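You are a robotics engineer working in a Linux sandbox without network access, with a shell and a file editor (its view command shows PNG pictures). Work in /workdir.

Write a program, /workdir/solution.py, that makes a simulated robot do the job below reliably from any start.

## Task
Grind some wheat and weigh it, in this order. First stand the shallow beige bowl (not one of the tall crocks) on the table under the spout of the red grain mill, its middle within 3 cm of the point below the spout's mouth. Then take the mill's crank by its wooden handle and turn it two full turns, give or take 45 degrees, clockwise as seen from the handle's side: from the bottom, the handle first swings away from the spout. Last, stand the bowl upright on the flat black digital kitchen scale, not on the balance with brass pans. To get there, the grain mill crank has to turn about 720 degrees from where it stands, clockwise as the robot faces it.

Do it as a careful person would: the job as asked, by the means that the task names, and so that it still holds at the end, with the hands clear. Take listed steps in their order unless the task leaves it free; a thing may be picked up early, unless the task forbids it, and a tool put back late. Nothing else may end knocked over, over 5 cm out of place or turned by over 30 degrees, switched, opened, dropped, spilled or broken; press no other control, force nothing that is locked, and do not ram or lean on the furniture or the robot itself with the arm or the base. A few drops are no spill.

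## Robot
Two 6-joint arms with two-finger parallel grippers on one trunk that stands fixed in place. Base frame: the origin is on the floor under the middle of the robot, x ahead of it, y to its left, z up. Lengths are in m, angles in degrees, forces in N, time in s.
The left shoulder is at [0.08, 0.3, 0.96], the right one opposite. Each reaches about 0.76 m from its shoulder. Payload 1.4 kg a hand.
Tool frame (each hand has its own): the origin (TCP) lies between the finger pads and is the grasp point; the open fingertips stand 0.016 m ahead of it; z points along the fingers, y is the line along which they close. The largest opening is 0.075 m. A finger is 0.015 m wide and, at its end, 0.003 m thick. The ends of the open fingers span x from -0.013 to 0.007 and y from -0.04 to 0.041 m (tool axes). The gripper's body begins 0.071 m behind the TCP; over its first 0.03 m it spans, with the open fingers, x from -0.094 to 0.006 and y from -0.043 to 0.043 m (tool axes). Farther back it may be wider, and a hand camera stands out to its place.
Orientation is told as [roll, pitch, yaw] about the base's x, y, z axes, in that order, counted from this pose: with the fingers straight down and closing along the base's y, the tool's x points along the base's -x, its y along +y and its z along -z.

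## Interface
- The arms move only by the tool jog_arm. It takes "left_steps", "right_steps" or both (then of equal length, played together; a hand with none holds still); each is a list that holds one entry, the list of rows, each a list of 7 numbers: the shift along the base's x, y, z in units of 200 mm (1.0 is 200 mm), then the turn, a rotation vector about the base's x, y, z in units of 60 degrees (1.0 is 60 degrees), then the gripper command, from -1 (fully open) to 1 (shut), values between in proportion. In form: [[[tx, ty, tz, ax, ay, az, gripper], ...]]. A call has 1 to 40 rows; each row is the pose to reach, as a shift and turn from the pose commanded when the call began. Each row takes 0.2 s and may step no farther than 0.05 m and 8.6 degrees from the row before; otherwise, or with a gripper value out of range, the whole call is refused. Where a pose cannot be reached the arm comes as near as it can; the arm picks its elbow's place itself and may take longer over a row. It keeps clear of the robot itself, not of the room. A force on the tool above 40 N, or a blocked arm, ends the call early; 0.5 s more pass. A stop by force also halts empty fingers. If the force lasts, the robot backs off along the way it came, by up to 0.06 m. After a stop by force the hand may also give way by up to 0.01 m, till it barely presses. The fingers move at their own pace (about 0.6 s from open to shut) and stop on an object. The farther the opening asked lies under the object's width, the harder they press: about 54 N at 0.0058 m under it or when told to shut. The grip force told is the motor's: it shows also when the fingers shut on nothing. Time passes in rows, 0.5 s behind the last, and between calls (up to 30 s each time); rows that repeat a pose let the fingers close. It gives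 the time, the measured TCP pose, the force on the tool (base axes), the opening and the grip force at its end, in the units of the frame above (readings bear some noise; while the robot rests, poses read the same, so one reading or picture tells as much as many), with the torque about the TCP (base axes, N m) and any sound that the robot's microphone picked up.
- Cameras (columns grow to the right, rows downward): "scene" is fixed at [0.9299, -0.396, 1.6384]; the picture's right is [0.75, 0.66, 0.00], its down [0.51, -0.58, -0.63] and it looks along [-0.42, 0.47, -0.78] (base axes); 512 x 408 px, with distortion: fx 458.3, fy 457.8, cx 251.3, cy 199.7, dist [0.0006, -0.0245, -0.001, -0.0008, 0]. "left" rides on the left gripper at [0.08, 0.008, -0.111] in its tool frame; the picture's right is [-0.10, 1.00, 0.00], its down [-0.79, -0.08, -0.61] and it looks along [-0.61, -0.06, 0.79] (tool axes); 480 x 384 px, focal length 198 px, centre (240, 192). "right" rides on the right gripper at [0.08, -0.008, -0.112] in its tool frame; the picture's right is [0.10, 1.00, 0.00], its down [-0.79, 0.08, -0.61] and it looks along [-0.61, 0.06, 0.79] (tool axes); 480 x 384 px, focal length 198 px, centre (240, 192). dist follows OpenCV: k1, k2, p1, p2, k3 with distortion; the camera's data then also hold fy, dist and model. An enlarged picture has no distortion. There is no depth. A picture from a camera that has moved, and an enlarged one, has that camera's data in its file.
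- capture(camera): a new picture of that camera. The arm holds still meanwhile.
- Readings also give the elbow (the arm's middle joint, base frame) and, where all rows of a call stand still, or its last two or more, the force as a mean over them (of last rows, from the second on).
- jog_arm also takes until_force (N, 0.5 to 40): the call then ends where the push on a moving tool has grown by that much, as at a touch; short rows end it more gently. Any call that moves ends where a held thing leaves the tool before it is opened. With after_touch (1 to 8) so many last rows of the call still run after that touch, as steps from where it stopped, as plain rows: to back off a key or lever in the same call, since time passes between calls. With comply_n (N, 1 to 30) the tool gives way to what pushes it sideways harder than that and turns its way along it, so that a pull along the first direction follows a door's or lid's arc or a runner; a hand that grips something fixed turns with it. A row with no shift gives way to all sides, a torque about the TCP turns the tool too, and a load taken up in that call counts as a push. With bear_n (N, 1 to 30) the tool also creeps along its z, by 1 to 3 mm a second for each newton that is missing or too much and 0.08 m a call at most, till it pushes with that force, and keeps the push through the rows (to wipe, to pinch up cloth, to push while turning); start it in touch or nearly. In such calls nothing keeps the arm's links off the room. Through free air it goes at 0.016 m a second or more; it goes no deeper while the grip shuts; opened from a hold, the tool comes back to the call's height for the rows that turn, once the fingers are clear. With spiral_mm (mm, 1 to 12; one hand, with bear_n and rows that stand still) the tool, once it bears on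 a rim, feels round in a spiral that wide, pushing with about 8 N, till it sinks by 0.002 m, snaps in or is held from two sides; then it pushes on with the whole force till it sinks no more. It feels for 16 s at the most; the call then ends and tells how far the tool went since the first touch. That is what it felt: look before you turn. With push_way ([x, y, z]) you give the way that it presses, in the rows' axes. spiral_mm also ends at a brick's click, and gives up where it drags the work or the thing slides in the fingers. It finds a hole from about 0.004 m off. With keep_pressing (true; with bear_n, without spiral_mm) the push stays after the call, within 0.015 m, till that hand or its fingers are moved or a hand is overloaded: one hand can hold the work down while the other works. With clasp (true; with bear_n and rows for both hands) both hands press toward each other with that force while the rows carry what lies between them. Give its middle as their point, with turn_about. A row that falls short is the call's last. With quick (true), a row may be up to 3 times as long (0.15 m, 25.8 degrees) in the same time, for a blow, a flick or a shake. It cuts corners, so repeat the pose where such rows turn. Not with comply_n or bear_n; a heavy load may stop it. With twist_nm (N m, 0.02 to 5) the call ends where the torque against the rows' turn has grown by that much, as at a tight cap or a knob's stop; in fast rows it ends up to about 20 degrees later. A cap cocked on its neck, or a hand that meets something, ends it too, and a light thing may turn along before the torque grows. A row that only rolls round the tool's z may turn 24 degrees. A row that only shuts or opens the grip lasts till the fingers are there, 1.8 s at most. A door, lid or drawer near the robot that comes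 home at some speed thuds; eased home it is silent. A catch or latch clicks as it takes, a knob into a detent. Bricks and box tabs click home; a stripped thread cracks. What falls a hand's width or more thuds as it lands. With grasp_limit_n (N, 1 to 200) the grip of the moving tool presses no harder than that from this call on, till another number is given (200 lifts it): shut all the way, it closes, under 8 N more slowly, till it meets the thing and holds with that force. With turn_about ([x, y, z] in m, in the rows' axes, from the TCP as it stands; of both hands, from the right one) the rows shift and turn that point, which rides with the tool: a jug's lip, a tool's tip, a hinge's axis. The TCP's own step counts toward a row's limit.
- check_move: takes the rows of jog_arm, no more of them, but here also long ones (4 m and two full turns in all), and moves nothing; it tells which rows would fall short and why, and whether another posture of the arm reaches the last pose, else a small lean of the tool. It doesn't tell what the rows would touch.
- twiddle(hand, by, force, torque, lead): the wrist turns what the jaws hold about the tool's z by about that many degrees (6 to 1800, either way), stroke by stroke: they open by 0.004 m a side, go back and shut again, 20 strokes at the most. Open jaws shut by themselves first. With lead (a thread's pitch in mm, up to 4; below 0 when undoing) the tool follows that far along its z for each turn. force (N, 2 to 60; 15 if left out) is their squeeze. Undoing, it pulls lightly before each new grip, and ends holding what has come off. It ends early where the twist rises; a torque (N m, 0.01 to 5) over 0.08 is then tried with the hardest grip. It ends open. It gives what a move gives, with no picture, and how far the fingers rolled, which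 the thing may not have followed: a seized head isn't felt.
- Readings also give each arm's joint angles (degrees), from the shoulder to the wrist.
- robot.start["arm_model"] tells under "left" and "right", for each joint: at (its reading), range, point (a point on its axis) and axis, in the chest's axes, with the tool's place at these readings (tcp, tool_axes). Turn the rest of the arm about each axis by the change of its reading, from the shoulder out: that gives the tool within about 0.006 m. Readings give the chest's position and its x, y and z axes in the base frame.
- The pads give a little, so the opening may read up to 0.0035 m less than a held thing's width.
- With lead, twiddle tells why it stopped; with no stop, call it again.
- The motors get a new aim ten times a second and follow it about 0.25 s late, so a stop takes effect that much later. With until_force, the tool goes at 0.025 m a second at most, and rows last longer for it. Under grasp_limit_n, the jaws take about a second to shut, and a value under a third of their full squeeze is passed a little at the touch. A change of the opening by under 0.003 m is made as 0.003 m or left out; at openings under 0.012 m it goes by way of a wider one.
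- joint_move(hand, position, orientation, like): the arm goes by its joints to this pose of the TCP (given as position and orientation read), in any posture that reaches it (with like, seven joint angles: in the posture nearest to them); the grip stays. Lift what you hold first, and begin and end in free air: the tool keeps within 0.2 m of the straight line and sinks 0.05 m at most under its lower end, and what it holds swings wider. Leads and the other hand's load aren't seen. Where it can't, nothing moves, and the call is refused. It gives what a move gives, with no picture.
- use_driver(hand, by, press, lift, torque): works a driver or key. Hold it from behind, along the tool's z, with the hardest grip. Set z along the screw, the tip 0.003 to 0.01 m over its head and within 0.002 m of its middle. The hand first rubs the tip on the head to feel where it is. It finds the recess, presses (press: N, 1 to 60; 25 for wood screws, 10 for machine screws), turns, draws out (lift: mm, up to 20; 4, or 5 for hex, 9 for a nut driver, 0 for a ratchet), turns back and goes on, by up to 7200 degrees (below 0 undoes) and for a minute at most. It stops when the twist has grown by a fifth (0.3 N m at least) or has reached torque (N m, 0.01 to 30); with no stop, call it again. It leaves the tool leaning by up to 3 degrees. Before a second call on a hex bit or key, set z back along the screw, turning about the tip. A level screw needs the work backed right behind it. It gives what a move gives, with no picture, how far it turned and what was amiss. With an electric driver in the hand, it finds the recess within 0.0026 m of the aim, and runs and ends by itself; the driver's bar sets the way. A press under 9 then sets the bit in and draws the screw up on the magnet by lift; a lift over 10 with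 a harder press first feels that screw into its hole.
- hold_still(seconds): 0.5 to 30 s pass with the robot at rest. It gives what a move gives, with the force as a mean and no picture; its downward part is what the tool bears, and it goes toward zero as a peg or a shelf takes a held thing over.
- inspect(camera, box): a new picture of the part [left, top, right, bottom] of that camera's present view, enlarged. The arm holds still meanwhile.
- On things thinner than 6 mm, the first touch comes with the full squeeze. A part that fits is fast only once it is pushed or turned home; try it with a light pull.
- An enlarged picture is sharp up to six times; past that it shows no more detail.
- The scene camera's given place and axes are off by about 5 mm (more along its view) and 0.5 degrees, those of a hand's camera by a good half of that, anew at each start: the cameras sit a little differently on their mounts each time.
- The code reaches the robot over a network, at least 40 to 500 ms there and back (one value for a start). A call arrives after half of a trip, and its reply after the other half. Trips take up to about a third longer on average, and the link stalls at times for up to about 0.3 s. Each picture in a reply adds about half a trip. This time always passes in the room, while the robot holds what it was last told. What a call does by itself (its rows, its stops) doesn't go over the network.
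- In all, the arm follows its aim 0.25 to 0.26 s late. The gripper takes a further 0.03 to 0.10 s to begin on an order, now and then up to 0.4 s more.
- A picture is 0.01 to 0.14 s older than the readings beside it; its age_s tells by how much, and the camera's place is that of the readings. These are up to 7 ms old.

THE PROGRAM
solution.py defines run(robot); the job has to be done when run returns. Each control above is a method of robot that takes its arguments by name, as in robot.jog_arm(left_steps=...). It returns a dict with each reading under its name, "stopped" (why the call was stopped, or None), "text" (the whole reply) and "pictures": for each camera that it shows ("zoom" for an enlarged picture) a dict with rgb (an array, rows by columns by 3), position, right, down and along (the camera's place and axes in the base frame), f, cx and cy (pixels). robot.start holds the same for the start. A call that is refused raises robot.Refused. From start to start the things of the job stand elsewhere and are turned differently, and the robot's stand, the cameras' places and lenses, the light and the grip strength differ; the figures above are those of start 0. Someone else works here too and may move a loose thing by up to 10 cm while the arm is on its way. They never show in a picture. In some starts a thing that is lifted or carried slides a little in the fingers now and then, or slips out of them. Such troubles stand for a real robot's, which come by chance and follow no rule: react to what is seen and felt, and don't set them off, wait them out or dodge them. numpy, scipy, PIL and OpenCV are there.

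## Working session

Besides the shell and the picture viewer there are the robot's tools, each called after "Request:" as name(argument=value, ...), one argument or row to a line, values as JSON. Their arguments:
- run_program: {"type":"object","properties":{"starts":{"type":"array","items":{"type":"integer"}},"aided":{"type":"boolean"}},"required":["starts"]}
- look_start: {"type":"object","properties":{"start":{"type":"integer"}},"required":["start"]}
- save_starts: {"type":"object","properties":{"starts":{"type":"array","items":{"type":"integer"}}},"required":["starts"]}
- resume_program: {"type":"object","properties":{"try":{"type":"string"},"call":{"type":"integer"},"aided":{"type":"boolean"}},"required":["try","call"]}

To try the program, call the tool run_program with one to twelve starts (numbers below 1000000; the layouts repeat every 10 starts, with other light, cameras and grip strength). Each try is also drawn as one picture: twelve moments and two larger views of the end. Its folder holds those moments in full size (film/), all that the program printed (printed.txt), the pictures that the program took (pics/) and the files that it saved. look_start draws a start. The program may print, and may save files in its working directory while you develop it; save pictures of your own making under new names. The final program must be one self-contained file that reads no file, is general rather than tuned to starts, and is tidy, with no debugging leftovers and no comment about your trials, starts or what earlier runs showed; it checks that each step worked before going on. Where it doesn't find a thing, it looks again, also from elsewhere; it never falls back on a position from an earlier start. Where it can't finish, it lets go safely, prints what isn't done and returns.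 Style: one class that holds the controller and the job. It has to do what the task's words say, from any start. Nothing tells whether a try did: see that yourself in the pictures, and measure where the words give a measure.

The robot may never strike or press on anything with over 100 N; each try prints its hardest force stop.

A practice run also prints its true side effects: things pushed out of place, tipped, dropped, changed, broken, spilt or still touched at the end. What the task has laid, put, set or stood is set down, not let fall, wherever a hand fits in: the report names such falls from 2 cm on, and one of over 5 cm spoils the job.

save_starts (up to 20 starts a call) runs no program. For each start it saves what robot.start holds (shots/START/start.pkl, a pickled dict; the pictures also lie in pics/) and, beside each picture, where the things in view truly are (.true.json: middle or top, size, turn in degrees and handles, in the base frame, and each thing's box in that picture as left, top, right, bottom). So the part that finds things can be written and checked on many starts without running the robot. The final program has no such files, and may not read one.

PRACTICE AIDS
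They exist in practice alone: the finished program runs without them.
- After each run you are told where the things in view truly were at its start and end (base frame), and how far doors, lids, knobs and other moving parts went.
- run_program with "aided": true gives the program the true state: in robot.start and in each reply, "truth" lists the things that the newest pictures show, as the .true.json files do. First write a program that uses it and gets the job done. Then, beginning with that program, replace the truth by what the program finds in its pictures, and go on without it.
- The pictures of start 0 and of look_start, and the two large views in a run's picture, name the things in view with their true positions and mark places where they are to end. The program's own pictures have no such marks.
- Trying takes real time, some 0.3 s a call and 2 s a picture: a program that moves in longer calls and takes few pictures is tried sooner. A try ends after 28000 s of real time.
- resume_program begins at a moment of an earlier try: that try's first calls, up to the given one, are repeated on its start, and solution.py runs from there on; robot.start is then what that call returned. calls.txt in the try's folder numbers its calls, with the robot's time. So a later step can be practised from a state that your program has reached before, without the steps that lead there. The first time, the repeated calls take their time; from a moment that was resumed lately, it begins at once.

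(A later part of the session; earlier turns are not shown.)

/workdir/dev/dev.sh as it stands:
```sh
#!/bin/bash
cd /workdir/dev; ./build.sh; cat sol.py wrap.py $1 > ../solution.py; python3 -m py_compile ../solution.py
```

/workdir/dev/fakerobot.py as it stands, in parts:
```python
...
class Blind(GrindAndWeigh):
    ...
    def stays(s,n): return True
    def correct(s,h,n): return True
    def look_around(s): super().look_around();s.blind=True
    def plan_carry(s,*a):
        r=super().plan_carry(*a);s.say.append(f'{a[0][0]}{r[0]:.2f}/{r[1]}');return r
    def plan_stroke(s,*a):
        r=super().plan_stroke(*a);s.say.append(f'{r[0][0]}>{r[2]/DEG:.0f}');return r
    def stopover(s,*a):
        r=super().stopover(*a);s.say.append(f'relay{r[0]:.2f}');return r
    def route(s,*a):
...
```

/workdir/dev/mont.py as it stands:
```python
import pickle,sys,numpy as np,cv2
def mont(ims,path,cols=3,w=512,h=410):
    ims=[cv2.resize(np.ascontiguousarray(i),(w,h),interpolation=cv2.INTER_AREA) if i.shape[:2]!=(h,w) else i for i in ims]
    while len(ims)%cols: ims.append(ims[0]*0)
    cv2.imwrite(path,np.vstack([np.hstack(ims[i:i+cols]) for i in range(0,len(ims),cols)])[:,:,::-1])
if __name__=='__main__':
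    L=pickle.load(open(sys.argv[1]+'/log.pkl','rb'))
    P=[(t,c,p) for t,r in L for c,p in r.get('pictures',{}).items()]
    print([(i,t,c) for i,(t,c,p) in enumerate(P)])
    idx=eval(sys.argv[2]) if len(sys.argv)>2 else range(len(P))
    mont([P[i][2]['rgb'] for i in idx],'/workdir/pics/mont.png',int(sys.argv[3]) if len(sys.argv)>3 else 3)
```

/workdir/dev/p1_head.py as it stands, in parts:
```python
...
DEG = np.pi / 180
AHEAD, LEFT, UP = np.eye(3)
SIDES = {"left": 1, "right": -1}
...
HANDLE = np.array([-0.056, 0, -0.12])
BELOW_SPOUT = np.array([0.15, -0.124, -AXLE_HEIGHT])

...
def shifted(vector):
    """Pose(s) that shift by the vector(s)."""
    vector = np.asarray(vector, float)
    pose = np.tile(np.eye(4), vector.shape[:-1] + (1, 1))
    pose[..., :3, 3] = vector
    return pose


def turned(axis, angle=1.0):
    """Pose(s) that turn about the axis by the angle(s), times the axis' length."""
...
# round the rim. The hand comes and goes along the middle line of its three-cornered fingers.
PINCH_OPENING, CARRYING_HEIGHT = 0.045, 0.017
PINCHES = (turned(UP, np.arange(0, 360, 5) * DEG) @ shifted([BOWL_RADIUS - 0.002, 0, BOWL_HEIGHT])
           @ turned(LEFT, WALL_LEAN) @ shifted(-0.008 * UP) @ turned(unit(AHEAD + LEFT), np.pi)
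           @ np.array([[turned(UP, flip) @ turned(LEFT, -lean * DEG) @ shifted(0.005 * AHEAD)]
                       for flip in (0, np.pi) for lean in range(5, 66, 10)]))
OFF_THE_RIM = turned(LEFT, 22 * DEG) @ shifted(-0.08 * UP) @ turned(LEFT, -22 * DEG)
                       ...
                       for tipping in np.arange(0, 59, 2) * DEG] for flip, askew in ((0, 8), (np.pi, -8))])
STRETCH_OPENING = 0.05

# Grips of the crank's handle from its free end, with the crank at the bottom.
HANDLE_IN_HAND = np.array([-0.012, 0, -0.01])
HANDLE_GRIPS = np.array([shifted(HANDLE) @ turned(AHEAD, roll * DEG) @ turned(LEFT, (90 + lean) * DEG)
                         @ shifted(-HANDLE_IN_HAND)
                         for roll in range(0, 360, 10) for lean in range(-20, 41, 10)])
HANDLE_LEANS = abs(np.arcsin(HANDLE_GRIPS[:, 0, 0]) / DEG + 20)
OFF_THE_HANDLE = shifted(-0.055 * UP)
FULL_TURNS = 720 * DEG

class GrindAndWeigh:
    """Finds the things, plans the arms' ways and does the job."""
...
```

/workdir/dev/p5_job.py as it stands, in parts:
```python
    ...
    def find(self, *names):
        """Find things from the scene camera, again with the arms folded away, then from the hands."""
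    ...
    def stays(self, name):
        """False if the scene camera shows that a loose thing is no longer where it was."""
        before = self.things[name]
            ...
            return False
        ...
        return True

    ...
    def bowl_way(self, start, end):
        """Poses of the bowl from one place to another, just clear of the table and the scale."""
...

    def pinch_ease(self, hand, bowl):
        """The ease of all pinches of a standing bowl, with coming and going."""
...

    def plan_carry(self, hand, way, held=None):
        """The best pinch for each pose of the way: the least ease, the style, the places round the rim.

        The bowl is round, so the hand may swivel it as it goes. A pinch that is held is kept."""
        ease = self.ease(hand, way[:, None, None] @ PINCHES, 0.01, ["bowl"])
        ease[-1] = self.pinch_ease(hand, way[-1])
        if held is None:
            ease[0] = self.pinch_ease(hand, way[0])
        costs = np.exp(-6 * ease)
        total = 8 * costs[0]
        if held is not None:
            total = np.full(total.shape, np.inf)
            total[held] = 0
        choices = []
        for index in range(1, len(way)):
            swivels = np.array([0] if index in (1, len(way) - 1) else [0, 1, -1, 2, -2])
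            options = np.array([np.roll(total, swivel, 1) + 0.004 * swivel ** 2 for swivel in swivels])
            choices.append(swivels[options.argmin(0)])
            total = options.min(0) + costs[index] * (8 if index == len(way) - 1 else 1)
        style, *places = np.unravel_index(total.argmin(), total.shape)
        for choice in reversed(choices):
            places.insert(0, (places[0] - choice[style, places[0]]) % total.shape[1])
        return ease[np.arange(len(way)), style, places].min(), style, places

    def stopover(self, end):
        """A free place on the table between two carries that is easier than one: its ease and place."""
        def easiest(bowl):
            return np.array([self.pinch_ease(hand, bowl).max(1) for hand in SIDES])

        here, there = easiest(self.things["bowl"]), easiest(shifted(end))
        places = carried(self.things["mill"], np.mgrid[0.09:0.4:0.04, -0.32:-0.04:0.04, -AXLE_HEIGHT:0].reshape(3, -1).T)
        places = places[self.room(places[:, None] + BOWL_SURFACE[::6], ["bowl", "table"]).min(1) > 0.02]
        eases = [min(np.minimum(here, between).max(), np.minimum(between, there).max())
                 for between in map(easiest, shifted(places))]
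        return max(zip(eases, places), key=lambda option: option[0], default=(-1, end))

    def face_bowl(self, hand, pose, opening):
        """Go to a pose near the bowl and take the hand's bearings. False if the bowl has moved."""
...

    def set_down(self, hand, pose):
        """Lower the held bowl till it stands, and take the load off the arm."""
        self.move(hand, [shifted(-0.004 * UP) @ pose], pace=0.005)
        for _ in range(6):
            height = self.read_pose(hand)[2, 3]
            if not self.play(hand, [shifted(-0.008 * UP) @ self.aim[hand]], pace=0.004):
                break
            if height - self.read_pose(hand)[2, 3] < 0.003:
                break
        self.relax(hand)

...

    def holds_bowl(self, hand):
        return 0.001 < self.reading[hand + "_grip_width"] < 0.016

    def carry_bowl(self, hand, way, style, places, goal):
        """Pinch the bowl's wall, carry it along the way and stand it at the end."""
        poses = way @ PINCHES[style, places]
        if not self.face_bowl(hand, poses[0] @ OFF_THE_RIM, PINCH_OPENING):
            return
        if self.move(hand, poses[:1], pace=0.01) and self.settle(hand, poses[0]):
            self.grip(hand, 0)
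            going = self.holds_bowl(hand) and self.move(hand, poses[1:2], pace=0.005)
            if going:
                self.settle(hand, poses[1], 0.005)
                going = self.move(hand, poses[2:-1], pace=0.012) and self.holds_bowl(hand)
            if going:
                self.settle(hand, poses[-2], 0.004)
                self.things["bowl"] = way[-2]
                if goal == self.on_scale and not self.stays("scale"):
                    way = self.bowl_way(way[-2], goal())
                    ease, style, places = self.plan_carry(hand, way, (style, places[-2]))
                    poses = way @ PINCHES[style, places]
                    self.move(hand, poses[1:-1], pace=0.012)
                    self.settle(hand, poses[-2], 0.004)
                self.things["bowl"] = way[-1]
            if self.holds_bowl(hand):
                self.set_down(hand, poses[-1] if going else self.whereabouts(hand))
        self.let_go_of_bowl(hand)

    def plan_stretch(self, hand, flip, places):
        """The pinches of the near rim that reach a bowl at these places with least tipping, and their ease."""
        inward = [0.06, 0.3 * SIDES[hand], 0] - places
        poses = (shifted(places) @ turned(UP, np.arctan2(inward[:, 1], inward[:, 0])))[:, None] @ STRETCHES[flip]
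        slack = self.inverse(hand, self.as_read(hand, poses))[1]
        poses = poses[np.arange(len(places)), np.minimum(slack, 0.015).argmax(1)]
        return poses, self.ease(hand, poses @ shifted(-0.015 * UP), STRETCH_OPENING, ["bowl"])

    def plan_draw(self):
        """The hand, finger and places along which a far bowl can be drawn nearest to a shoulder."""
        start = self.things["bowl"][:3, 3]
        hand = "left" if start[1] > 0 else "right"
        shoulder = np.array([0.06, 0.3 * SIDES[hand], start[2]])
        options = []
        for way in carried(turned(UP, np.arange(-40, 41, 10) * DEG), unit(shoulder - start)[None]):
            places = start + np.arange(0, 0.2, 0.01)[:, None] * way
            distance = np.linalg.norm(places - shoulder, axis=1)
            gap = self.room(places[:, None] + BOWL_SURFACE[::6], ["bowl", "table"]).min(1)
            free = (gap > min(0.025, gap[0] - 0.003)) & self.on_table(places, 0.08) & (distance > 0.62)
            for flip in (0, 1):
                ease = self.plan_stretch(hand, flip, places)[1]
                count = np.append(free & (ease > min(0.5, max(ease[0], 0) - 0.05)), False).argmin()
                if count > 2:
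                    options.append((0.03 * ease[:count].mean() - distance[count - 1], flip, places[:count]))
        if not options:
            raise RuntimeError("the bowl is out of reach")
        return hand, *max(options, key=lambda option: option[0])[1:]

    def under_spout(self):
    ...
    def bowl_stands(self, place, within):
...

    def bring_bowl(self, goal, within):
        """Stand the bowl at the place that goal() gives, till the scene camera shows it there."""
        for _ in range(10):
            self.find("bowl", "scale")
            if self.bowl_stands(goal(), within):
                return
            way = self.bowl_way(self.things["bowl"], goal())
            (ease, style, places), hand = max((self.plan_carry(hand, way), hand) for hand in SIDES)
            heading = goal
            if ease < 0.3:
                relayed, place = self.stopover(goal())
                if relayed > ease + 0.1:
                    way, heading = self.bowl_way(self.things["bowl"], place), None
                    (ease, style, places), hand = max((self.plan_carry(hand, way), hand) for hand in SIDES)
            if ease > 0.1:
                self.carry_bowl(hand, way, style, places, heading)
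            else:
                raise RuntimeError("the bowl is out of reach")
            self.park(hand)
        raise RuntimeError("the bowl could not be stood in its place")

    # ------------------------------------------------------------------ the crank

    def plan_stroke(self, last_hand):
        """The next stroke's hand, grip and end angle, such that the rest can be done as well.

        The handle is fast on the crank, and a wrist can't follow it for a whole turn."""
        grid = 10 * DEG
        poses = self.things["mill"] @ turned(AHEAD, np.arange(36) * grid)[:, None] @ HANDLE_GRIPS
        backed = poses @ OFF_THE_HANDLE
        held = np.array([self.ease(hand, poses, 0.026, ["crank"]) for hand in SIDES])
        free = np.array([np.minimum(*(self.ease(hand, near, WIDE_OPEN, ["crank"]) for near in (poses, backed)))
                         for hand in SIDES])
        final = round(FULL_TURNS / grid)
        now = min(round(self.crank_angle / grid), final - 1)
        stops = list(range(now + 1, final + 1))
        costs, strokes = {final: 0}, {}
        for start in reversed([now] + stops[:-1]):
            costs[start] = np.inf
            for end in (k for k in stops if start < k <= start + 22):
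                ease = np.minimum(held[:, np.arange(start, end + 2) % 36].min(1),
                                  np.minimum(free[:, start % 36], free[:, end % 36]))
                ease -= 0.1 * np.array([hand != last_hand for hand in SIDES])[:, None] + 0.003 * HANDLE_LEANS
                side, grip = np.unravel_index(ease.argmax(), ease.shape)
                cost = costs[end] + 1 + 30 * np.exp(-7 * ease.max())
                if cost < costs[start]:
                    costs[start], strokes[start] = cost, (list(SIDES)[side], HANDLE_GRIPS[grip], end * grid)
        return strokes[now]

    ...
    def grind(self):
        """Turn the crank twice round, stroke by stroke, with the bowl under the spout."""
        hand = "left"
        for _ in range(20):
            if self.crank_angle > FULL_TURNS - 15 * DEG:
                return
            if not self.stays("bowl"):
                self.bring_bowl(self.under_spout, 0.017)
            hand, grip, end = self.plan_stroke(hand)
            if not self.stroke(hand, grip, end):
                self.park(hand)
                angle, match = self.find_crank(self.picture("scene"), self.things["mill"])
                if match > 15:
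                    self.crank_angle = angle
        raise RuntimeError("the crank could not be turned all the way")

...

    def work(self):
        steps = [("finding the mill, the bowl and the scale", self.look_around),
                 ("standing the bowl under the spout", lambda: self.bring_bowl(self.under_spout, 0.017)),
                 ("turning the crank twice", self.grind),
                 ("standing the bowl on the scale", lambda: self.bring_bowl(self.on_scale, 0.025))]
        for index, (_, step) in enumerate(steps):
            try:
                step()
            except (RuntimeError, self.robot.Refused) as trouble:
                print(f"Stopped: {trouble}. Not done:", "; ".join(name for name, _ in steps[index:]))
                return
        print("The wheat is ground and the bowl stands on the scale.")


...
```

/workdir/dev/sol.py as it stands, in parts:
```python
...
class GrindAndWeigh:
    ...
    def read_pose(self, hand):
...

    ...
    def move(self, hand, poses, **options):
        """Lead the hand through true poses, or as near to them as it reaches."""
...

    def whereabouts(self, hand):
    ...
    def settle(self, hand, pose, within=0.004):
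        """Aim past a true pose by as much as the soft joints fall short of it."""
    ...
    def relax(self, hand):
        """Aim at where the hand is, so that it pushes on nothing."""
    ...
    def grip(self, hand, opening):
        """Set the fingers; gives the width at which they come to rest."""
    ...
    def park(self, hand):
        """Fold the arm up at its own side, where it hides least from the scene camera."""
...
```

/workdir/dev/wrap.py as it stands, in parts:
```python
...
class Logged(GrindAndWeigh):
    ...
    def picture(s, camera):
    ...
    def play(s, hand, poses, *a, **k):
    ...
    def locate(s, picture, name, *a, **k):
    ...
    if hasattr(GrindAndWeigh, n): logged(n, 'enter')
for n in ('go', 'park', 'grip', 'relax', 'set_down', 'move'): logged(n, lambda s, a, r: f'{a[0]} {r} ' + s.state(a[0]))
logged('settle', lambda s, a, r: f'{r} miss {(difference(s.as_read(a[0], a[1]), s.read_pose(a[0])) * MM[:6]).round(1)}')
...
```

Request:
run_program(
  starts=[4,9],
  aided=true,
)

```text
start 4: the program ran to its end; ended at 63 s after 44 calls; force stops 0; side effects: none; picture: runs/010_start4/film.png
truly, at the start (base frame, m): flour bowl middle [0.904, -0.306, 0.871], turned -161.0 degrees; grain mill catching spot top [0.704, -0.159, 0.84], turned -135.0 degrees; grain mill crank middle [0.66, 0.061, 0.952], turned to -0.0 degrees (shut 0.0, open 360.0); kitchen scale pan top [0.543, -0.337, 0.858], turned 45.0 degrees; kitchen scale middle [0.556, -0.349, 0.849], turned 45.0 degrees; kitchen scale tare button middle [0.655, -0.371, 0.859], slid to -0.0 (shut 0.0, open 0.002)
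truly, at the end (base frame, m): flour bowl middle [0.736, -0.273, 0.871], turned -154.0 degrees; grain mill catching spot top [0.704, -0.159, 0.84], turned -135.0 degrees; grain mill crank middle [0.66, 0.061, 0.952], turned to -0.0 degrees (shut 0.0, open 360.0); kitchen scale pan top [0.543, -0.337, 0.858], turned 45.0 degrees; kitchen scale tare button middle [0.655, -0.371, 0.859], slid to -0.0 (shut 0.0, open 0.002); kitchen scale middle [0.556, -0.349, 0.849], turned 45.0 degrees; utensil drawer middle [0.596, -0.375, 0.712], slid to 0.0 (shut 0.0, open 0.319); left balance tray middle [0.399, -0.619, 0.958], turned to 0.0 degrees (shut -12.0, open 12.0); flour crock middle [0.838, -0.646, 0.925], turned -135.0 degrees
truly, parts that move: grain mill crank turns from 0 (shut) to 360 (open) degrees: -0 at the start, -0 to -0 on the way, -0 at the end; kitchen scale tare button slides from 0 (shut) to 2 (open) mm: -0 at the start, -0 to -0 on the way, -0 at the end; utensil drawer slides from 0 (shut) to 319 (open) mm: 0 at the start, 0 to 0 on the way, 0 at the end; left balance tray turns from -12 (shut) to 12 (open) degrees: 0 at the start, 0 to 0 on the way, 0 at the end
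  0 -3  0] F[2 0 1] w0.0351 f0.9 (call 21, t 43.5)
PEEK 0.035 [0.904, -0.306, 0.871] tilt 0 P[ 0.833 -0.318  0.889] off[ 3 -1 16  0 -3  0] F[2 0 1] w0.0351 f0.9 call 22
grip right 0.0263 P[ 0.832 -0.319  0.889] off[ 2 -1 17  0 -2  0] F[2 0 0] w0.0263 f1.5 (call 23, t 45.3)
PEEK 0.025 [0.906, -0.303, 0.876] tilt 7 P[ 0.832 -0.319  0.889] off[ 2 -1 17  0 -2  0] F[2 0 0] w0.0263 f1.5 call 24
grip right 0.0153 P[ 0.831 -0.319  0.884] off[ 1 -1 12  0 -1  0] F[0 0 1] w0.0153 f0.6 (call 25, t 46.4)
PEEK 0.015 [0.907, -0.304, 0.884] tilt 22 P[ 0.831 -0.319  0.884] off[ 1 -1 12  0 -1  0] F[0 0 1] w0.0153 f0.6 call 26
grip right 0.0034 P[ 0.826 -0.319  0.862] off[ -4  -1 -11   0   2   0] F[-3 -1  1] w0.0034 f54.9 (call 27, t 47.4)
PEEK 0 [0.893, -0.305, 0.892] tilt 51 P[ 0.826 -0.319  0.862] off[ -4  -1 -11   0   2   0] F[-3 -1  1] w0.0034 f54.9 call 28
[pic 6 call 29 right] bowl [0.893, -0.305, 0.892] tilt 51 crank -0.0
move right True P[ 0.789 -0.312  0.876] off[ 3 -3 -2  0 -1  0] F[-2 -2 -2] w0.0034 f55.0 (call 30, t 49.9)
PEEK mid [0.866, -0.296, 0.889] tilt 37 P[ 0.789 -0.312  0.876] off[ 3 -3 -2  0 -1  0] F[-2 -2 -2] w0.0034 f55.0 call 31
move right True P[ 0.668 -0.291  0.899] off[20 -4 19  0 -6  0] F[-5  0 -1] w0.0034 f55.5 (call 33, t 56.7)
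PEEK end [0.743, -0.273, 0.875] tilt 6 P[ 0.668 -0.291  0.899] off[20 -4 19  0 -6  0] F[-5  0 -1] w0.0034 f55.5 call 34
grip right 0.0117 P[ 0.665 -0.29   0.896] off[18 -3 15  0 -5  0] F[6 0 2] w0.0117 f0.7 (call 35, t 57.8)
PEEK 0.012 [0.743, -0.274, 0.875] tilt 6 P[ 0.665 -0.29   0.896] off[18 -3 15  0 -5  0] F[6 0 2] w0.0117 f0.7 call 36
grip right 0.02 P[ 0.663 -0.29   0.894] off[15 -3 14  0 -4  0] F[5 0 2] w0.02 f1.3 (call 37, t 58.8)
PEEK 0.02 [0.743, -0.273, 0.874] tilt 5 P[ 0.663 -0.29   0.894] off[15 -3 14  0 -4  0] F[5 0 2] w0.02 f1.3 call 38
grip right 0.0299 P[ 0.661 -0.29   0.894] off[13 -3 13  0 -4  0] F[ 3 -1  1] w0.0299 f0.8 (call 39, t 59.8)
PEEK 0.03 [0.744, -0.274, 0.872] tilt 3 P[ 0.661 -0.29   0.894] off[13 -3 13  0 -4  0] F[ 3 -1  1] w0.0299 f0.8 call 40
grip right 0.0502 P[ 0.657 -0.29   0.889] off[ 9 -3  9  0 -3  0] F[2 0 1] w0.0502 f1.3 (call 41, t 60.9)
PEEK 0.05 [0.746, -0.274, 0.871] tilt 0 P[ 0.657 -0.29   0.889] off[ 9 -3  9  0 -3  0] F[2 0 1] w0.0502 f1.3 call 42
move right True P[ 0.632 -0.293  0.93 ] off[  1   0 -11   0   1   0] F[2 1 0] w0.0499 f0.0 (call 43, t 62.9)
PEEK off [0.736, -0.273, 0.871] tilt 0 P[ 0.632 -0.293  0.93 ] off[  1   0 -11   0   1   0] F[2 1 0] w0.0499 f0.0 call 44

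start 9: the program ran to its end; ended at 51 s after 43 calls; force stops 0; side effects: none; picture: runs/010_start9/film.png
truly, at the start (base frame, m): flour bowl middle [0.823, -0.273, 0.871], turned -8.0 degrees; grain mill catching spot top [0.739, -0.124, 0.84], turned -135.0 degrees; grain mill crank middle [0.696, 0.096, 0.952], turned to -0.0 degrees (shut 0.0, open 360.0); kitchen scale pan top [0.489, -0.305, 0.858], turned 45.0 degrees; kitchen scale middle [0.502, -0.318, 0.849], turned 45.0 degrees; kitchen scale tare button middle [0.602, -0.34, 0.859], slid to -0.0 (shut 0.0, open 0.002); left balance tray middle [0.435, -0.583, 0.958], turned to 0.0 degrees (shut -12.0, open 12.0); utensil drawer middle [0.631, -0.339, 0.712], slid to 0.0 (shut 0.0, open 0.319); kitchen balance middle [0.346, -0.672, 0.92], turned -135.0 degrees; balance beam middle [0.346, -0.672, 0.921], turned to -0.0 degrees (shut -9.0, open 9.0)
truly, at the end (base frame, m): flour bowl middle [0.686, -0.201, 0.871], turned -3.0 degrees; grain mill catching spot top [0.739, -0.124, 0.84], turned -135.0 degrees; grain mill crank middle [0.696, 0.096, 0.952], turned to -0.0 degrees (shut 0.0, open 360.0); kitchen scale pan top [0.489, -0.305, 0.858], turned 45.0 degrees; kitchen scale tare button middle [0.602, -0.34, 0.859], slid to -0.0 (shut 0.0, open 0.002); kitchen scale middle [0.502, -0.318, 0.849], turned 45.0 degrees; utensil drawer middle [0.631, -0.339, 0.712], slid to 0.0 (shut 0.0, open 0.319); left balance tray middle [0.435, -0.583, 0.958], turned to 0.0 degrees (shut -12.0, open 12.0); flour crock middle [0.785, -0.615, 0.925], turned -135.0 degrees
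truly, parts that move: grain mill crank turns from 0 (shut) to 360 (open) degrees: -0 at the start, -0 to -0 on the way, -0 at the end; kitchen scale tare button slides from 0 (shut) to 2 (open) mm: -0 at the start, -0 to -0 on the way, -0 at the end; left balance tray turns from -12 (shut) to 12 (open) degrees: 0 at the start, 0 to 0 on the way, 0 at the end; utensil drawer slides from 0 (shut) to 319 (open) mm: 0 at the start, 0 to 0 on the way, 0 at the end; balance beam turns from -9 (shut) to 9 (open) degrees: -0 at the start, -0 to -0 on the way, -0 at the end
0 -1  0] F[-4 -1  0] w0.0351 f0.0 (call 21, t 33.6)
PEEK 0.035 [0.823, -0.273, 0.871] tilt 0 P[ 0.753 -0.284  0.897] off[ 1 -3  9  0 -1  0] F[-4 -1  0] w0.0351 f0.0 call 22
grip right 0.025 P[ 0.753 -0.284  0.897] off[ 1 -3  8  0 -1  0] F[-6  0  1] w0.025 f0.1 (call 23, t 34.6)
PEEK 0.025 [0.823, -0.273, 0.871] tilt 0 P[ 0.753 -0.284  0.897] off[ 1 -3  8  0 -1  0] F[-6  0  1] w0.025 f0.1 call 24
grip right 0.0156 P[ 0.755 -0.284  0.898] off[ 3 -3 10  0 -1  0] F[-6 -1  1] w0.0156 f3.4 (call 25, t 35.7)
PEEK 0.015 [0.822, -0.271, 0.872] tilt 1 P[ 0.755 -0.284  0.898] off[ 3 -3 10  0 -1  0] F[-6 -1  1] w0.0156 f3.4 call 26
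grip right 0.0035 P[ 0.75  -0.284  0.887] off[-2 -3 -1  0  1  0] F[-5 -1  1] w0.0035 f58.0 (call 27, t 36.7)
PEEK 0 [0.821, -0.271, 0.886] tilt 26 P[ 0.75  -0.284  0.887] off[-2 -3 -1  0  1  0] F[-5 -1  1] w0.0035 f58.0 call 28
[pic 6 call 29 right] bowl [0.821, -0.271, 0.886] tilt 26 crank -0.0
move right True P[ 0.719 -0.266  0.893] off[ 8 -8  4  0 -2 -1] F[6 0 0] w0.0035 f58.2 (call 30, t 39.4)
PEEK mid [0.789, -0.253, 0.882] tilt 17 P[ 0.719 -0.266  0.893] off[ 8 -8  4  0 -2 -1] F[6 0 0] w0.0035 f58.2 call 31
move right True P[ 0.624 -0.214  0.9  ] off[17 -6 11  0 -4 -1] F[4 0 2] w0.0035 f57.6 (call 32, t 44.8)
PEEK end [0.689, -0.198, 0.873] tilt 3 P[ 0.624 -0.214  0.9  ] off[17 -6 11  0 -4 -1] F[4 0 2] w0.0035 f57.6 call 33
grip right 0.0117 P[ 0.62  -0.214  0.897] off[13 -6  7  0 -3 -1] F[5 0 2] w0.0117 f0.8 (call 34, t 45.8)
PEEK 0.012 [0.688, -0.199, 0.873] tilt 3 P[ 0.62  -0.214  0.897] off[13 -6  7  0 -3 -1] F[5 0 2] w0.0117 f0.8 call 35
grip right 0.0199 P[ 0.618 -0.212  0.896] off[11 -4  6  0 -3 -1] F[ 2 -1  1] w0.0199 f1.3 (call 36, t 46.9)
PEEK 0.02 [0.688, -0.201, 0.872] tilt 1 P[ 0.618 -0.212  0.896] off[11 -4  6  0 -3 -1] F[ 2 -1  1] w0.0199 f1.3 call 37
grip right 0.03 P[ 0.615 -0.212  0.894] off[ 8 -4  5  0 -2 -1] F[-1 -1  1] w0.03 f0.7 (call 38, t 47.7)
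PEEK 0.03 [0.688, -0.201, 0.871] tilt 0 P[ 0.615 -0.212  0.894] off[ 8 -4  5  0 -2 -1] F[-1 -1  1] w0.03 f0.7 call 39
grip right 0.0499 P[ 0.608 -0.211  0.891] off[ 2 -3  1  0 -1 -1] F[5 0 0] w0.0499 f0.1 (call 40, t 48.7)
PEEK 0.05 [0.688, -0.201, 0.871] tilt 0 P[ 0.608 -0.211  0.891] off[ 2 -3  1  0 -1 -1] F[5 0 0] w0.0499 f0.1 call 41
move right True P[ 0.59  -0.217  0.939] off[ -1  -3 -11  -1   1   0] F[-3 -1 -4] w0.0499 f0.1 (call 42, t 50.7)
PEEK off [0.686, -0.201, 0.871] tilt 0 P[ 0.59  -0.217  0.939] off[ -1  -3 -11  -1   1   0] F[-3 -1 -4] w0.0499 f0.1 call 43
```

```bash
cd /workdir/dev; head -32 ../runs/010_start4/printed.txt | cut -c1-200; ls ../runs/010_start4/pics | grep png | tr '\n' ' '; python3 - <<'E'
import glob,cv2
from mont import mont
fs=sorted(glob.glob('../runs/010_start4/pics/*zoom*.png'))
ims=[cv2.imread(f)[...,::-1].copy() for f in fs]
mont(ims,'../pics/mont.png',4,480,384)
E
```

```text
[pic 0 call 1 scene] bowl [0.904, -0.306, 0.871] tilt 0 crank -0.0
locate mill any [0.686 0.037 1.04 ] tilt 0 match 0.90
[pic 1 call 2 scene] bowl [0.904, -0.306, 0.871] tilt 0 crank -0.0
locate bowl any [ 0.903 -0.301  0.84 ] tilt 0 match 0.95
locate scale any [ 0.556 -0.348  0.84 ] tilt 0 match 0.99
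right 0 [ 0.903 -0.301  0.84 ] [ 0.716 -0.268  0.84 ]
  park left None P[0.082 0.528 1.098] off[ 2 -1  0 -1  0  0] F[1 1 2] w0.0749 f0.0 (call 6, t 21.2)
  grip right 0.0499 P[ 0.289 -0.169  1.006] off[0 0 0 0 0 0] F[0 0 0] w0.0499 f0.1 (call 7, t 22.2)
go right True P[ 0.769 -0.323  0.918] off[ 1 -4 13  0 -1  0] F[5 0 1] w0.0499 f0.0 (call 10, t 35.5)
[pic 2 call 11 scene] bowl [0.904, -0.306, 0.871] tilt 0 crank -0.0
locate bowl near [ 0.903 -0.301  0.84 ] tilt 0 match 0.96
  [pic 3 call 12 right] bowl [0.904, -0.306, 0.871] tilt 0 crank -0.0
  measure bowl 0.90 [ -7.7  -9.3 -11.5   5.2  -2.1  -1.2   0. ]
correct True shift [ 4.3  8.3 -1.6] turn [-2.8  0.2 -5. ] crank 0.0 (call 12, t 35.5)
  move right True P[ 0.761 -0.331  0.904] off[1 1 7 0 0 0] F[2 0 1] w0.0499 f0.0 (call 13, t 37.1)
  move right True P[ 0.762 -0.331  0.906] off[-1 -2  7  0 -1  0] F[-9  0  1] w0.0499 f0.1 (call 14, t 37.9)
settle True miss [-2.  -3.1 -0.4  1.5 -0.6 -0.4] (call 14, t 37.9)
[0.367 0.367 0.567 0.67  0.734 0.797 0.859 0.889 0.951 0.981 1.    0.891 0.94  0.981 1.    1.    0.718 0.736 0.75  0.761] [73. 73. 69. 63. 59. 55. 51. 49. 45. 43. 41. 37. 35. 33. 31. 29. 25. 23. 21. 1
move right True P[ 0.791 -0.328  0.898] off[-1 -2  8  0 -1  0] F[-16   0   2] w0.0499 f0.0 (call 15, t 39.0)
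settle True miss [-1.8 -3.5  0.1  1.4 -0.7 -0.4] (call 15, t 39.0)
  [pic 4 call 16 right] bowl [0.904, -0.306, 0.871] tilt 0 crank -0.0
  measure bowl 0.85 [ 1.1  0.2  0.5  0.1  0.2 -0.   0. ]
correct True shift [ 3.2  8.1 -2. ] turn [-2.7  0.2 -5.1] crank 0.0 (call 16, t 39.0)
move right True P[ 0.832 -0.321  0.894] off[ 2 -1 15  0 -2  0] F[-5 -1  2] w0.0499 f0.1 (call 17, t 41.2)
  move right True P[ 0.831 -0.318  0.883] off[ 1 -1 11  0 -1  0] F[ 4  0 -1] w0.0499 f0.2 (call 18, t 42.1)
settle True miss [-1.2  0.2 -3.1  0.5  0.7 -0.1] (call 18, t 42.1)
  [pic 5 call 19 right] bowl [0.904, -0.306, 0.871] tilt 0 crank -0.0
  measure bowl 0.73 [ 5.9  1.8  1.4 -0.2 -0.2 -0.2  0. ]
correct True shift [-3.   6.7 -3.3] turn [-2.8 -0.  -5. ] crank 0.0 (call 19, t 42.1)
PEEK at [0.904, -0.306, 0.871] tilt 0 P[ 0.831 -0.318  0.883] off[ 1 -1 11  0 -1  0] F[ 4  0 -1] w0.0499 f0.2 call 20
in bowl frame [ 0.     0.006 -0.006]
grip right 0.0351 P[ 0.833 -0.318  0.889] off[ 3 -1 16  0 -3  0] F[2 0 1] w0.0351 f0.9 (call 21, t 43.5)
000_left.png 000_right.png 000_scene.png 001_scene.png 002_scene.png 016_scene.png 017_right.png 021_right.png 025_right.png 026_zoom.png 028_zoom.png 030_zoom.png 033_zoom.png 035_zoom.png 036_right.png 038_zoom.png 042_zoom.png 044_zoom.png 046_zoom.png 048_zoom.png 051_zoom.png 053_zoom.png 
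```

View /workdir/pics/mont.png

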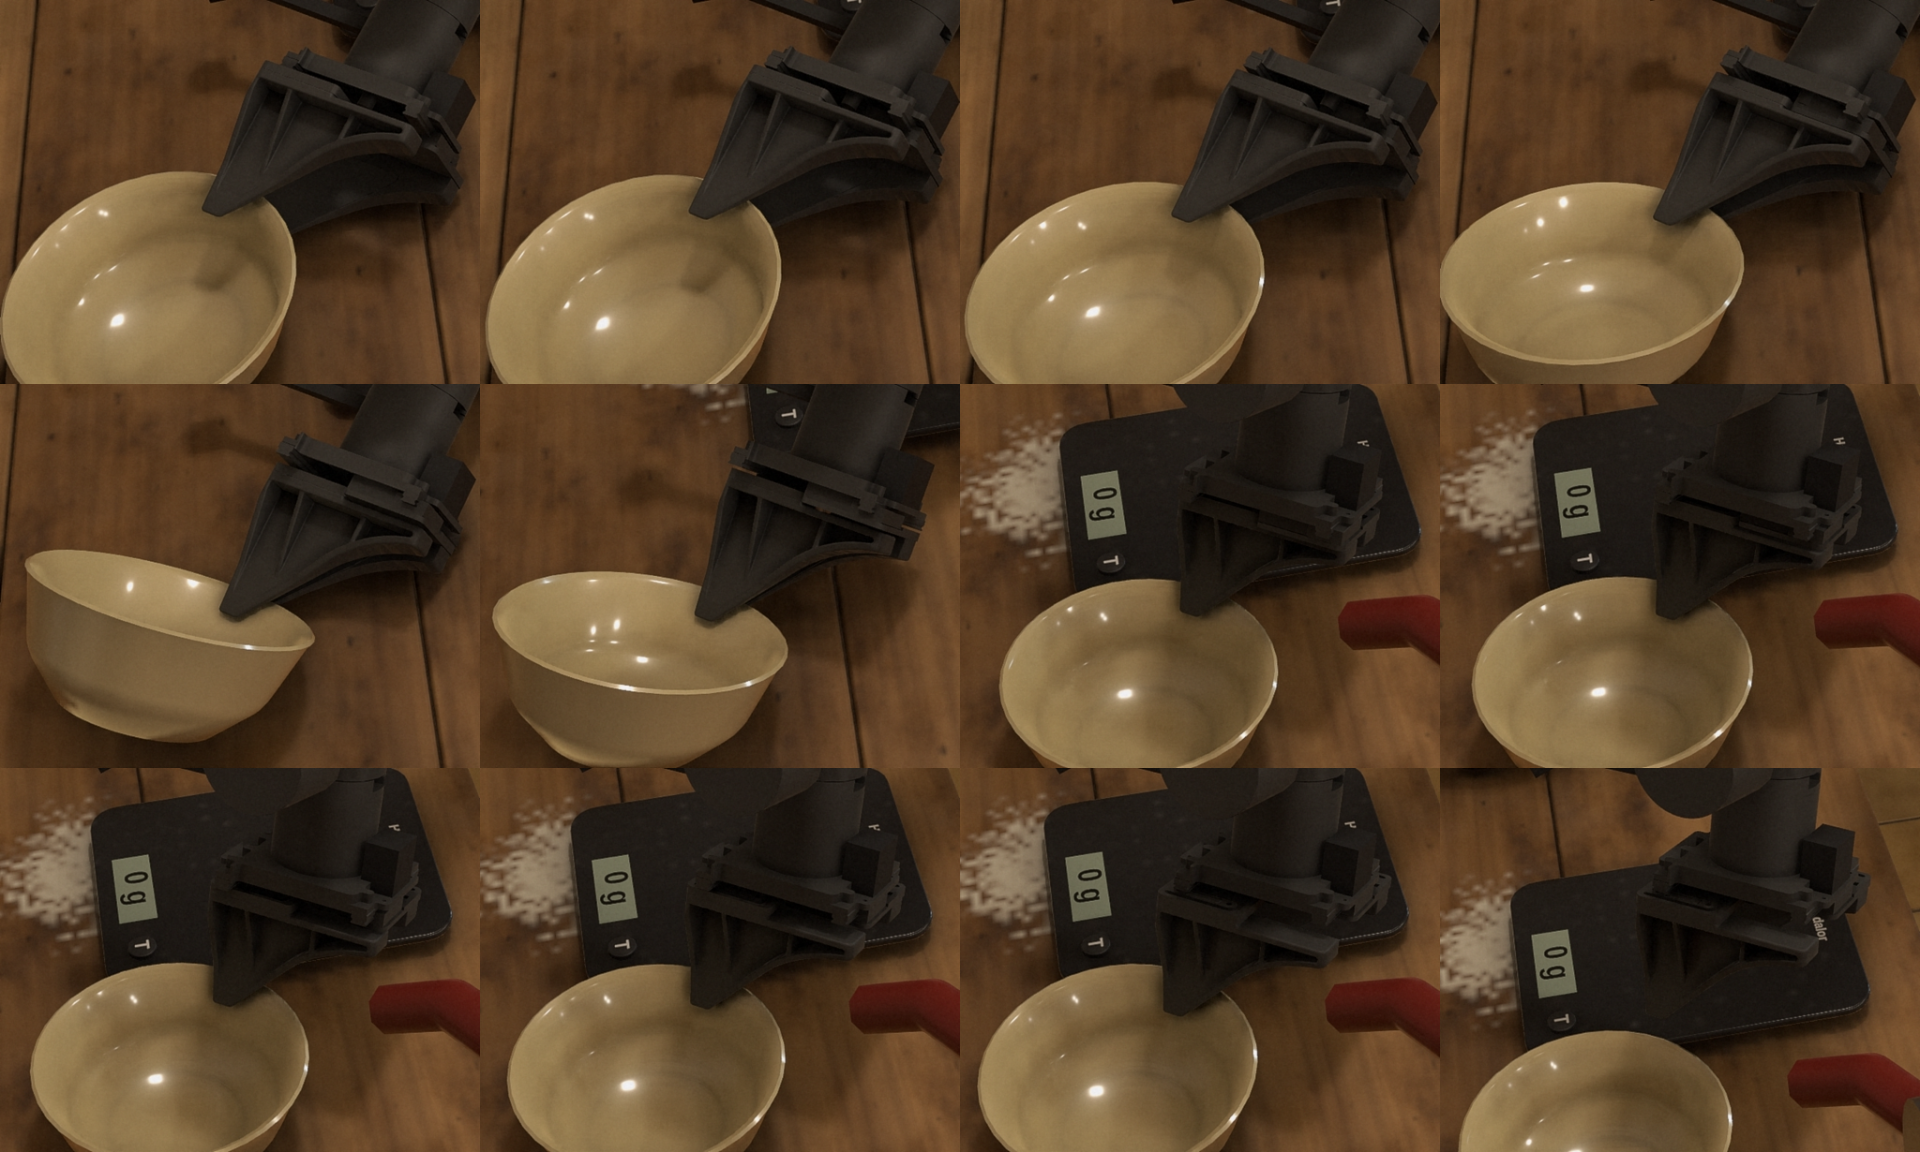

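```bash
cd /workdir/dev; export OMP_NUM_THREADS=1; cat t4.py; time python3 t4.py 'range(80)' > /tmp/t4.txt; cat /tmp/t4.txt | cut -c1-170
```

```text
import sys,time,pickle,types
from sol import *
from plan import layout
from multiprocessing import Pool
def fake(i):
    s=pickle.load(open(f'../shots/{i}/start.pkl','rb'));return GrindAndWeigh(types.SimpleNamespace(start=s,capture=lambda camera:s))
def one(i):
    j=fake(i)
    piv,M,b,spot,pan=layout(i);out=[];t=time.time();e0=np.zeros(3)
    for n,X,loc in(('mill',piv,0*UP),('bowl',b-[0,0,.031],0*UP),('scale',pan,SCALE_PAN)):
        if (n=="mill" or "mill" in j.things) and j.locate(j.picture('scene'),n):
            T=j.things[n];e=(carried(T,loc)-X)*1000;yaw=np.degrees(np.arctan2(*(M.T@T[:3,0])[1::-1]))
            out.append([j.last_match,*(e-e0)[:2],yaw*(n!='bowl'),j.last_dz*1000])
            if n=='mill': e0=e
        else: out.append([0,99,99,99,0])
    return np.array(out),time.time()-t
if __name__=='__main__':
    idx=eval(sys.argv[1]);res=Pool(2).map(one,idx);A=np.array([r[0] for r in res]);np.set_printoptions(suppress=True,linewidth=200)
    print('time',np.mean([r[1] for r in res]));print('median',np.median(A,0).round(2).tolist());print('median abs',np.median(abs(A),0).round(2).tolist());print('p90',np.percentile(abs(A),90,axis=0).round(2).tolist())
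    for i,a in zip(idx,A):
        if a[:,0].min()<0.75 or abs(a[0,1:3]).max()>25 or abs(a[1:,1:3]).max()>10 or abs(a[:,3]).max()>3: print(i,a.round(2).tolist())
time 1.7225651353597642
median [[0.9, 1.45, -1.26, -0.12, 77.67], [0.96, -2.51, 1.67, 0.0, 93.7], [0.97, -0.68, 1.29, 0.09, 87.01]]
median abs [[0.9, 4.99, 3.9, 0.31, 77.67], [0.96, 2.52, 2.48, 0.0, 93.7], [0.97, 2.02, 3.32, 0.3, 87.01]]
p90 [[0.93, 11.03, 11.75, 0.84, 85.11], [0.99, 5.24, 5.41, 0.0, 98.25], [0.99, 6.1, 6.74, 0.64, 97.25]]
25 [[0.91, 6.27, 4.65, 0.84, 78.56], [0.98, 0.45, 3.82, 0.0, 86.11], [0.97, 12.28, 11.33, 0.19, 91.3]]
real	1m9.760s
user	2m14.410s
sys	0m1.482s
```

```bash
cd /workdir/dev; export OMP_NUM_THREADS=1; cp p5_job.py old_p5.txt; python3 - <<'E'
s=open('p1_head.py').read()
s=s.replace('BELOW_SPOUT = np.array([0.15, -0.124,','BELOW_SPOUT = np.array([0.152, -0.125,')
s=s.replace('PINCH_OPENING, CARRYING_HEIGHT = 0.045, 0.017','PINCH_OPENING, CARRYING_HEIGHT, DROOP = 0.045, 0.015, 0.02')
s=s.replace('STRETCH_OPENING = 0.05\n','STRETCH_OPENING = 0.05\nBACKED_OFF = shifted(-0.07 * UP)\n')
s=s.replace('OFF_THE_HANDLE = shifted(-0.055 * UP)\n','')
open('p1_head.py','w').write(s)
s=open('p5_job.py').read()
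s=s.replace('OFF_THE_HANDLE','BACKED_OFF')
s=s.replace('''        costs = np.exp(-6 * ease)
''','''        costs = np.exp(-6 * (ease - self.random.uniform(0, 0.1, (len(PINCHES), 1))))
''')
a=s.index('    def set_down(');b=s.index('    def plan_stretch')
s=s[:a]+'''    def holds_bowl(self, hand):
        return 0.001 < self.reading[hand + "_grip_width"] < 0.016

    def pinch(self, hand, pose):
        """Go in to a pose on the rim and shut the fingers. True if they hold the bowl's wall."""
        if self.move(hand, [pose], pace=0.01) and self.settle(hand, pose):
            self.grip(hand, 0)
        return self.holds_bowl(hand)

    def hover(self, hand, poses):
        """Lift the bowl and carry it through the poses. False if that was stopped or it is lost."""
        self.lead[hand][2] = max(self.lead[hand][2], DROOP)
        for part in np.split(poses, [1, len(poses) // 2]):
            if not self.move(hand, part, pace=0.01) or not self.holds_bowl(hand):
                return False
            self.settle(hand, part[-1])
        return self.holds_bowl(hand)

    def set_down(self, hand):
        """Lower the carried bowl till it stands, and take the load off the arm."""
        self.play(hand, [shifted(-CARRYING_HEIGHT * UP) @ self.read_pose(hand)], pace=0.005)
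        self.relax(hand)

    def carry_bowl(self, hand, way, style, places, goal):
        """Pinch the bowl's wall, carry it along the way and stand it at the end. While it is
        still held, follow the goal if that has moved, and make up for any slide in the fingers."""
        poses = way @ PINCHES[style, places]
        if not self.face_bowl(hand, poses[0] @ OFF_THE_RIM, PINCH_OPENING):
            return
        aloft = False
        for _ in range(4 if self.pinch(hand, poses[0]) else 0):
            aloft = True
            if not self.hover(hand, poses[1:-1]):
                break
            self.things["bowl"] = way[-2]
            if goal != self.on_scale or self.stays("scale"):
                self.set_down(hand)
                self.things["bowl"], aloft = way[-1], False
                if (goal is None or not self.holds_bowl(hand)
                        or not self.locate(self.picture("scene"), "bowl", way[-1:])
                        or self.bowl_stands(goal(), 0.009)):
                    break
            way = self.bowl_way(self.things["bowl"], goal())
            slide = np.linalg.inv(way[0] @ PINCHES[style, places[-1]]) @ self.whereabouts(hand)
            ease, style, places = self.plan_carry(hand, way, (style, places[-1]))
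            poses = way @ PINCHES[style, places] @ slide
            if ease < 0.05:
                break
        if aloft and self.holds_bowl(hand):
            self.set_down(hand)
        self.grip(hand, PINCH_OPENING)
        self.move(hand, [self.whereabouts(hand) @ OFF_THE_RIM], pace=0.01)

'''+s[b:]
s=s.replace('''        if not options:
            raise RuntimeError("the bowl is out of reach")
        return hand, *max(options, key=lambda option: option[0])[1:]
''','''        return (hand, *max(options, key=lambda option: option[0])[1:]) if options else None

    def draw_bowl(self, hand, flip, places):
        """Pinch a far bowl's near rim and draw it over the table through these places."""
        def poses():
            return self.plan_stretch(hand, flip, places)[0]

        if not self.face_bowl(hand, poses()[0] @ BACKED_OFF, STRETCH_OPENING):
            return
        near = poses()[0] @ shifted(-0.035 * UP)
        if self.move(hand, [near], pace=0.01) and self.settle(hand, near) and self.correct(hand, "bowl"):
            if self.pinch(hand, poses()[0]):
                self.move(hand, poses()[1:], pace=0.008)
                self.things["bowl"] = shifted(places[-1])
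                self.relax(hand)
                self.grip(hand, 0.02)
            self.grip(hand, STRETCH_OPENING)
        self.move(hand, [self.whereabouts(hand) @ BACKED_OFF], pace=0.01)
''')
a=s.index('    def bring_bowl(');b=s.index('    # ------------------------------------------------------------------ the crank')
s=s[:a]+'''    def best_carry(self, end):
        """The ease of carrying the bowl to a place with the better hand, and how to do it."""
        way = self.bowl_way(self.things["bowl"], end)
        (ease, style, places), hand = max((self.plan_carry(hand, way), hand) for hand in SIDES)
        return ease, (hand, way, style, places)

    def bring_bowl(self, goal, within):
        """Stand the bowl at the place that goal() gives, till it is seen there with the hand away."""
        relays = 0
        for attempt in range(12):
            self.find("bowl", "scale")
            if self.bowl_stands(goal(), within + 0.001 * attempt):
                return
            ease, carry = self.best_carry(goal())
            draw, heading = None, goal
            if max(self.pinch_ease(hand, self.things["bowl"]).max() for hand in SIDES) < 0.25:
                draw = self.plan_draw()
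            if not draw and ease < (0.25 if relays < 2 else 0.05):
                relayed, relay = self.best_carry(self.stopover(goal()))
                if relayed > ease + 0.1:
                    ease, carry, heading, relays = relayed, relay, None, relays + 1
            if draw:
                self.draw_bowl(*draw)
            elif ease > 0.05:
                self.carry_bowl(*carry, heading)
            else:
                raise RuntimeError("the bowl is out of reach")
            for hand in SIDES:
                self.park(hand)
        raise RuntimeError("the bowl could not be stood in its place")

'''+s[b:]
s=s.replace('''"""A free place on the table between two carries that is easier than one: its ease and place."""''','''"""A free place on the table at which to change the pinch or the hand on the way to the end."""''')
s=s.replace('''        return max(zip(eases, places), key=lambda option: option[0], default=(-1, end))
''','''        return places[np.argmax(eases)] if eases else end
''')
s=s.replace('self.under_spout, 0.017','self.under_spout, 0.013').replace('self.on_scale, 0.025','self.on_scale, 0.018')
s=s.replace('''        final = round(FULL_TURNS / grid)
''','''        dislike = 0.003 * HANDLE_LEANS + self.random.uniform(0, 0.06, len(HANDLE_GRIPS))
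        dislike = dislike + 0.1 * np.array([[hand != last_hand] for hand in SIDES])
        final = round(FULL_TURNS / grid)
''')
s=s.replace('''                ease -= 0.1 * np.array([hand != last_hand for hand in SIDES])[:, None] + 0.003 * HANDLE_LEANS
''','''                ease -= dislike
''')
a=s.index('    def work(')
s=s[:a]+'''    def withdraw(self):
        """Let go of whatever is held and take both hands away."""
        for hand in SIDES:
            if self.opening[hand] < PINCH_OPENING:
                if self.holds_bowl(hand):
                    self.set_down(hand)
                self.grip(hand, STRETCH_OPENING)
                self.move(hand, [self.whereabouts(hand) @ BACKED_OFF], pace=0.01)
            self.park(hand)

    def work(self):
        steps = [("finding the mill, the bowl and the scale", self.look_around),
                 ("standing the bowl under the spout", lambda: self.bring_bowl(self.under_spout, 0.013)),
                 ("turning the crank twice", self.grind),
                 ("standing the bowl on the scale", lambda: self.bring_bowl(self.on_scale, 0.018))]
        for index, (_, step) in enumerate(steps):
            try:
                step()
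            except (RuntimeError, self.robot.Refused) as trouble:
                print(f"Stopped: {trouble}. Not done:", "; ".join(name for name, _ in steps[index:]))
                self.withdraw()
                return
        print("The wheat is ground and the bowl stands on the scale.")


def run(robot):
    GrindAndWeigh(robot).work()
'''
open('p5_job.py','w').write(s)
s=open('fakerobot.py').read()
s=s.replace("s.say.append(f'relay{r[0]:.2f}')","s.say.append('relay')")
s=s.replace("    def correct(s,h,n): return True\n","    def correct(s,h,n): return True\n    def locate(s,*a,**k): return True if s.blind else super().locate(*a,**k)\n    def picture(s,c): return None if s.blind else super().picture(c)\n    def draw_bowl(s,*a): s.say.append('draw');super().draw_bowl(*a)\n")
s=s.replace("r=super().plan_stroke(*a);s.say.append(f'{r[0][0]}>{r[2]/DEG:.0f}');return r","r=super().plan_stroke(*a);P=s.things['mill']@turned(AHEAD,np.linspace(s.crank_angle,r[2],20))@r[1];e=min(s.ease(r[0],P,.026,['crank']).min(),s.ease(r[0],P[[0,-1]]@BACKED_OFF,.075,['crank']).min());s.say.append(f'{r[0][0]}>{r[2]/DEG:.0f}({e:.2f})');return r")
open('fakerobot.py','w').write(s)
s=open('wrap.py').read()
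s=s.replace("'set_down', 'move')","'set_down', 'move', 'hover', 'pinch')")
open('wrap.py','w').write(s)
E
./dev.sh; time python3 fakerobot.py 'range(10)'
```

```text
The wheat is ground and the bowl stands on the scale.
1 l0.96/11 r-1.00/6 l>130(1.00) l>250(1.00) l>420(1.00) l>600(1.00) l>720(0.96) l0.95/10 r-1.00/13 rows 945 calls 93 9s
The wheat is ground and the bowl stands on the scale.
0 l0.93/12 r-1.00/6 l>110(1.00) l>260(1.00) l>420(1.00) l>580(1.00) l>720(1.00) l0.34/13 r-1.00/13 rows 991 calls 96 10s
The wheat is ground and the bowl stands on the scale.
3 l-1.00/13 r0.96/11 l>190(0.99) l>360(1.00) l>550(0.99) l>720(1.00) l0.34/13 r0.79/4 rows 952 calls 86 7s
The wheat is ground and the bowl stands on the scale.
4 l-1.00/11 r-1.00/6 draw l-1.00/7 r0.84/4 l>170(1.00) l>350(0.99) l>540(1.00) l>720(1.00) l-1.00/13 r0.84/4 rows 1253 calls 109 5s
The wheat is ground and the bowl stands on the scale.
5 l-1.00/13 r0.93/5 l>180(1.00) l>360(1.00) l>540(1.00) l>720(1.00) l-1.00/1 r0.97/8 rows 1037 calls 88 6s
The wheat is ground and the bowl stands on the scale.
6 l-1.00/11 r0.89/12 l>190(0.99) l>350(1.00) l>540(1.00) l>720(1.00) l-1.00/12 r0.85/4 rows 999 calls 87 4s
The wheat is ground and the bowl stands on the scale.
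7 l-1.00/13 r0.93/5 l>190(1.00) l>370(1.00) l>550(1.00) l>720(1.00) l-1.00/6 r0.86/3 rows 957 calls 86 5s
The wheat is ground and the bowl stands on the scale.
8 l0.28/12 r-1.00/6 l>110(1.00) l>260(1.00) l>420(1.00) l>580(1.00) l>720(1.00) l0.34/13 r-1.00/13 rows 1007 calls 97 6s
The wheat is ground and the bowl stands on the scale.
9 l-1.00/11 r-0.18/6 draw l-1.00/7 r0.92/12 l>120(1.00) l>260(0.94) l>440(1.00) l>590(0.90) l>720(1.00) l-1.00/13 r0.92/12 rows 1246 calls 111 5smultiprocessing.pool.RemoteTraceback: 
"""
Traceback (most recent call last):
  File "/workdir/dev/fakerobot.py", line 39, in one
    t=time.time();f=Fake(i);j=f.job=Blind(f);j.say=[];j.work();print(i,' '.join(j.say),'rows',f.rows,'calls',f.calls,f'{time.time()-t:.0f}s',flush=True)
                                                      ~~~~~~^^
  File "/workdir/dev/sol.py", line 1141, in work
    step()
    ~~~~^^
  File "/workdir/dev/sol.py", line 1111, in grind
    angle, match = self.find_crank(self.picture("scene"), self.things["mill"])
                   ~~~~~~~~~~~~~~~^^^^^^^^^^^^^^^^^^^^^^^^^^^^^^^^^^^^^^^^^^^^
  File "/workdir/dev/sol.py", line 641, in find_crank
    matches = [self.crank_match(picture, mill, self.crank_angle + turn) - 12 * turn ** 2 for turn in turns]
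               ~~~~~~~~~~~~~~~~^^^^^^^^^^^^^^^^^^^^^^^^^^^^^^^^^^^^^^^^
  File "/workdir/dev/sol.py", line 596, in crank_match
    _, pixels, normals, moving, _ = self.outline(picture, "mill", mill, angle)
                                    ~~~~~~~~~~~~^^^^^^^^^^^^^^^^^^^^^^^^^^^^^^
  File "/workdir/dev/sol.py", line 417, in outline
    eye = local(pose, picture["position"])
                      ~~~~~~~^^^^^^^^^^^^
TypeError: 'NoneType' object is not subscriptable
"""

The above exception was the direct cause of the following exception:

Traceback (most recent call last):
  File "/workdir/dev/fakerobot.py", line 42, in <module>
    Pool(2).map(one,eval(sys.argv[1]),1)
    ~~~~~~~~~~~^^^^^^^^^^^^^^^^^^^^^^^^^
TypeError: 'NoneType' object is not subscriptable

real	0m35.576s
user	1m5.176s
sys	0m1.592s
```

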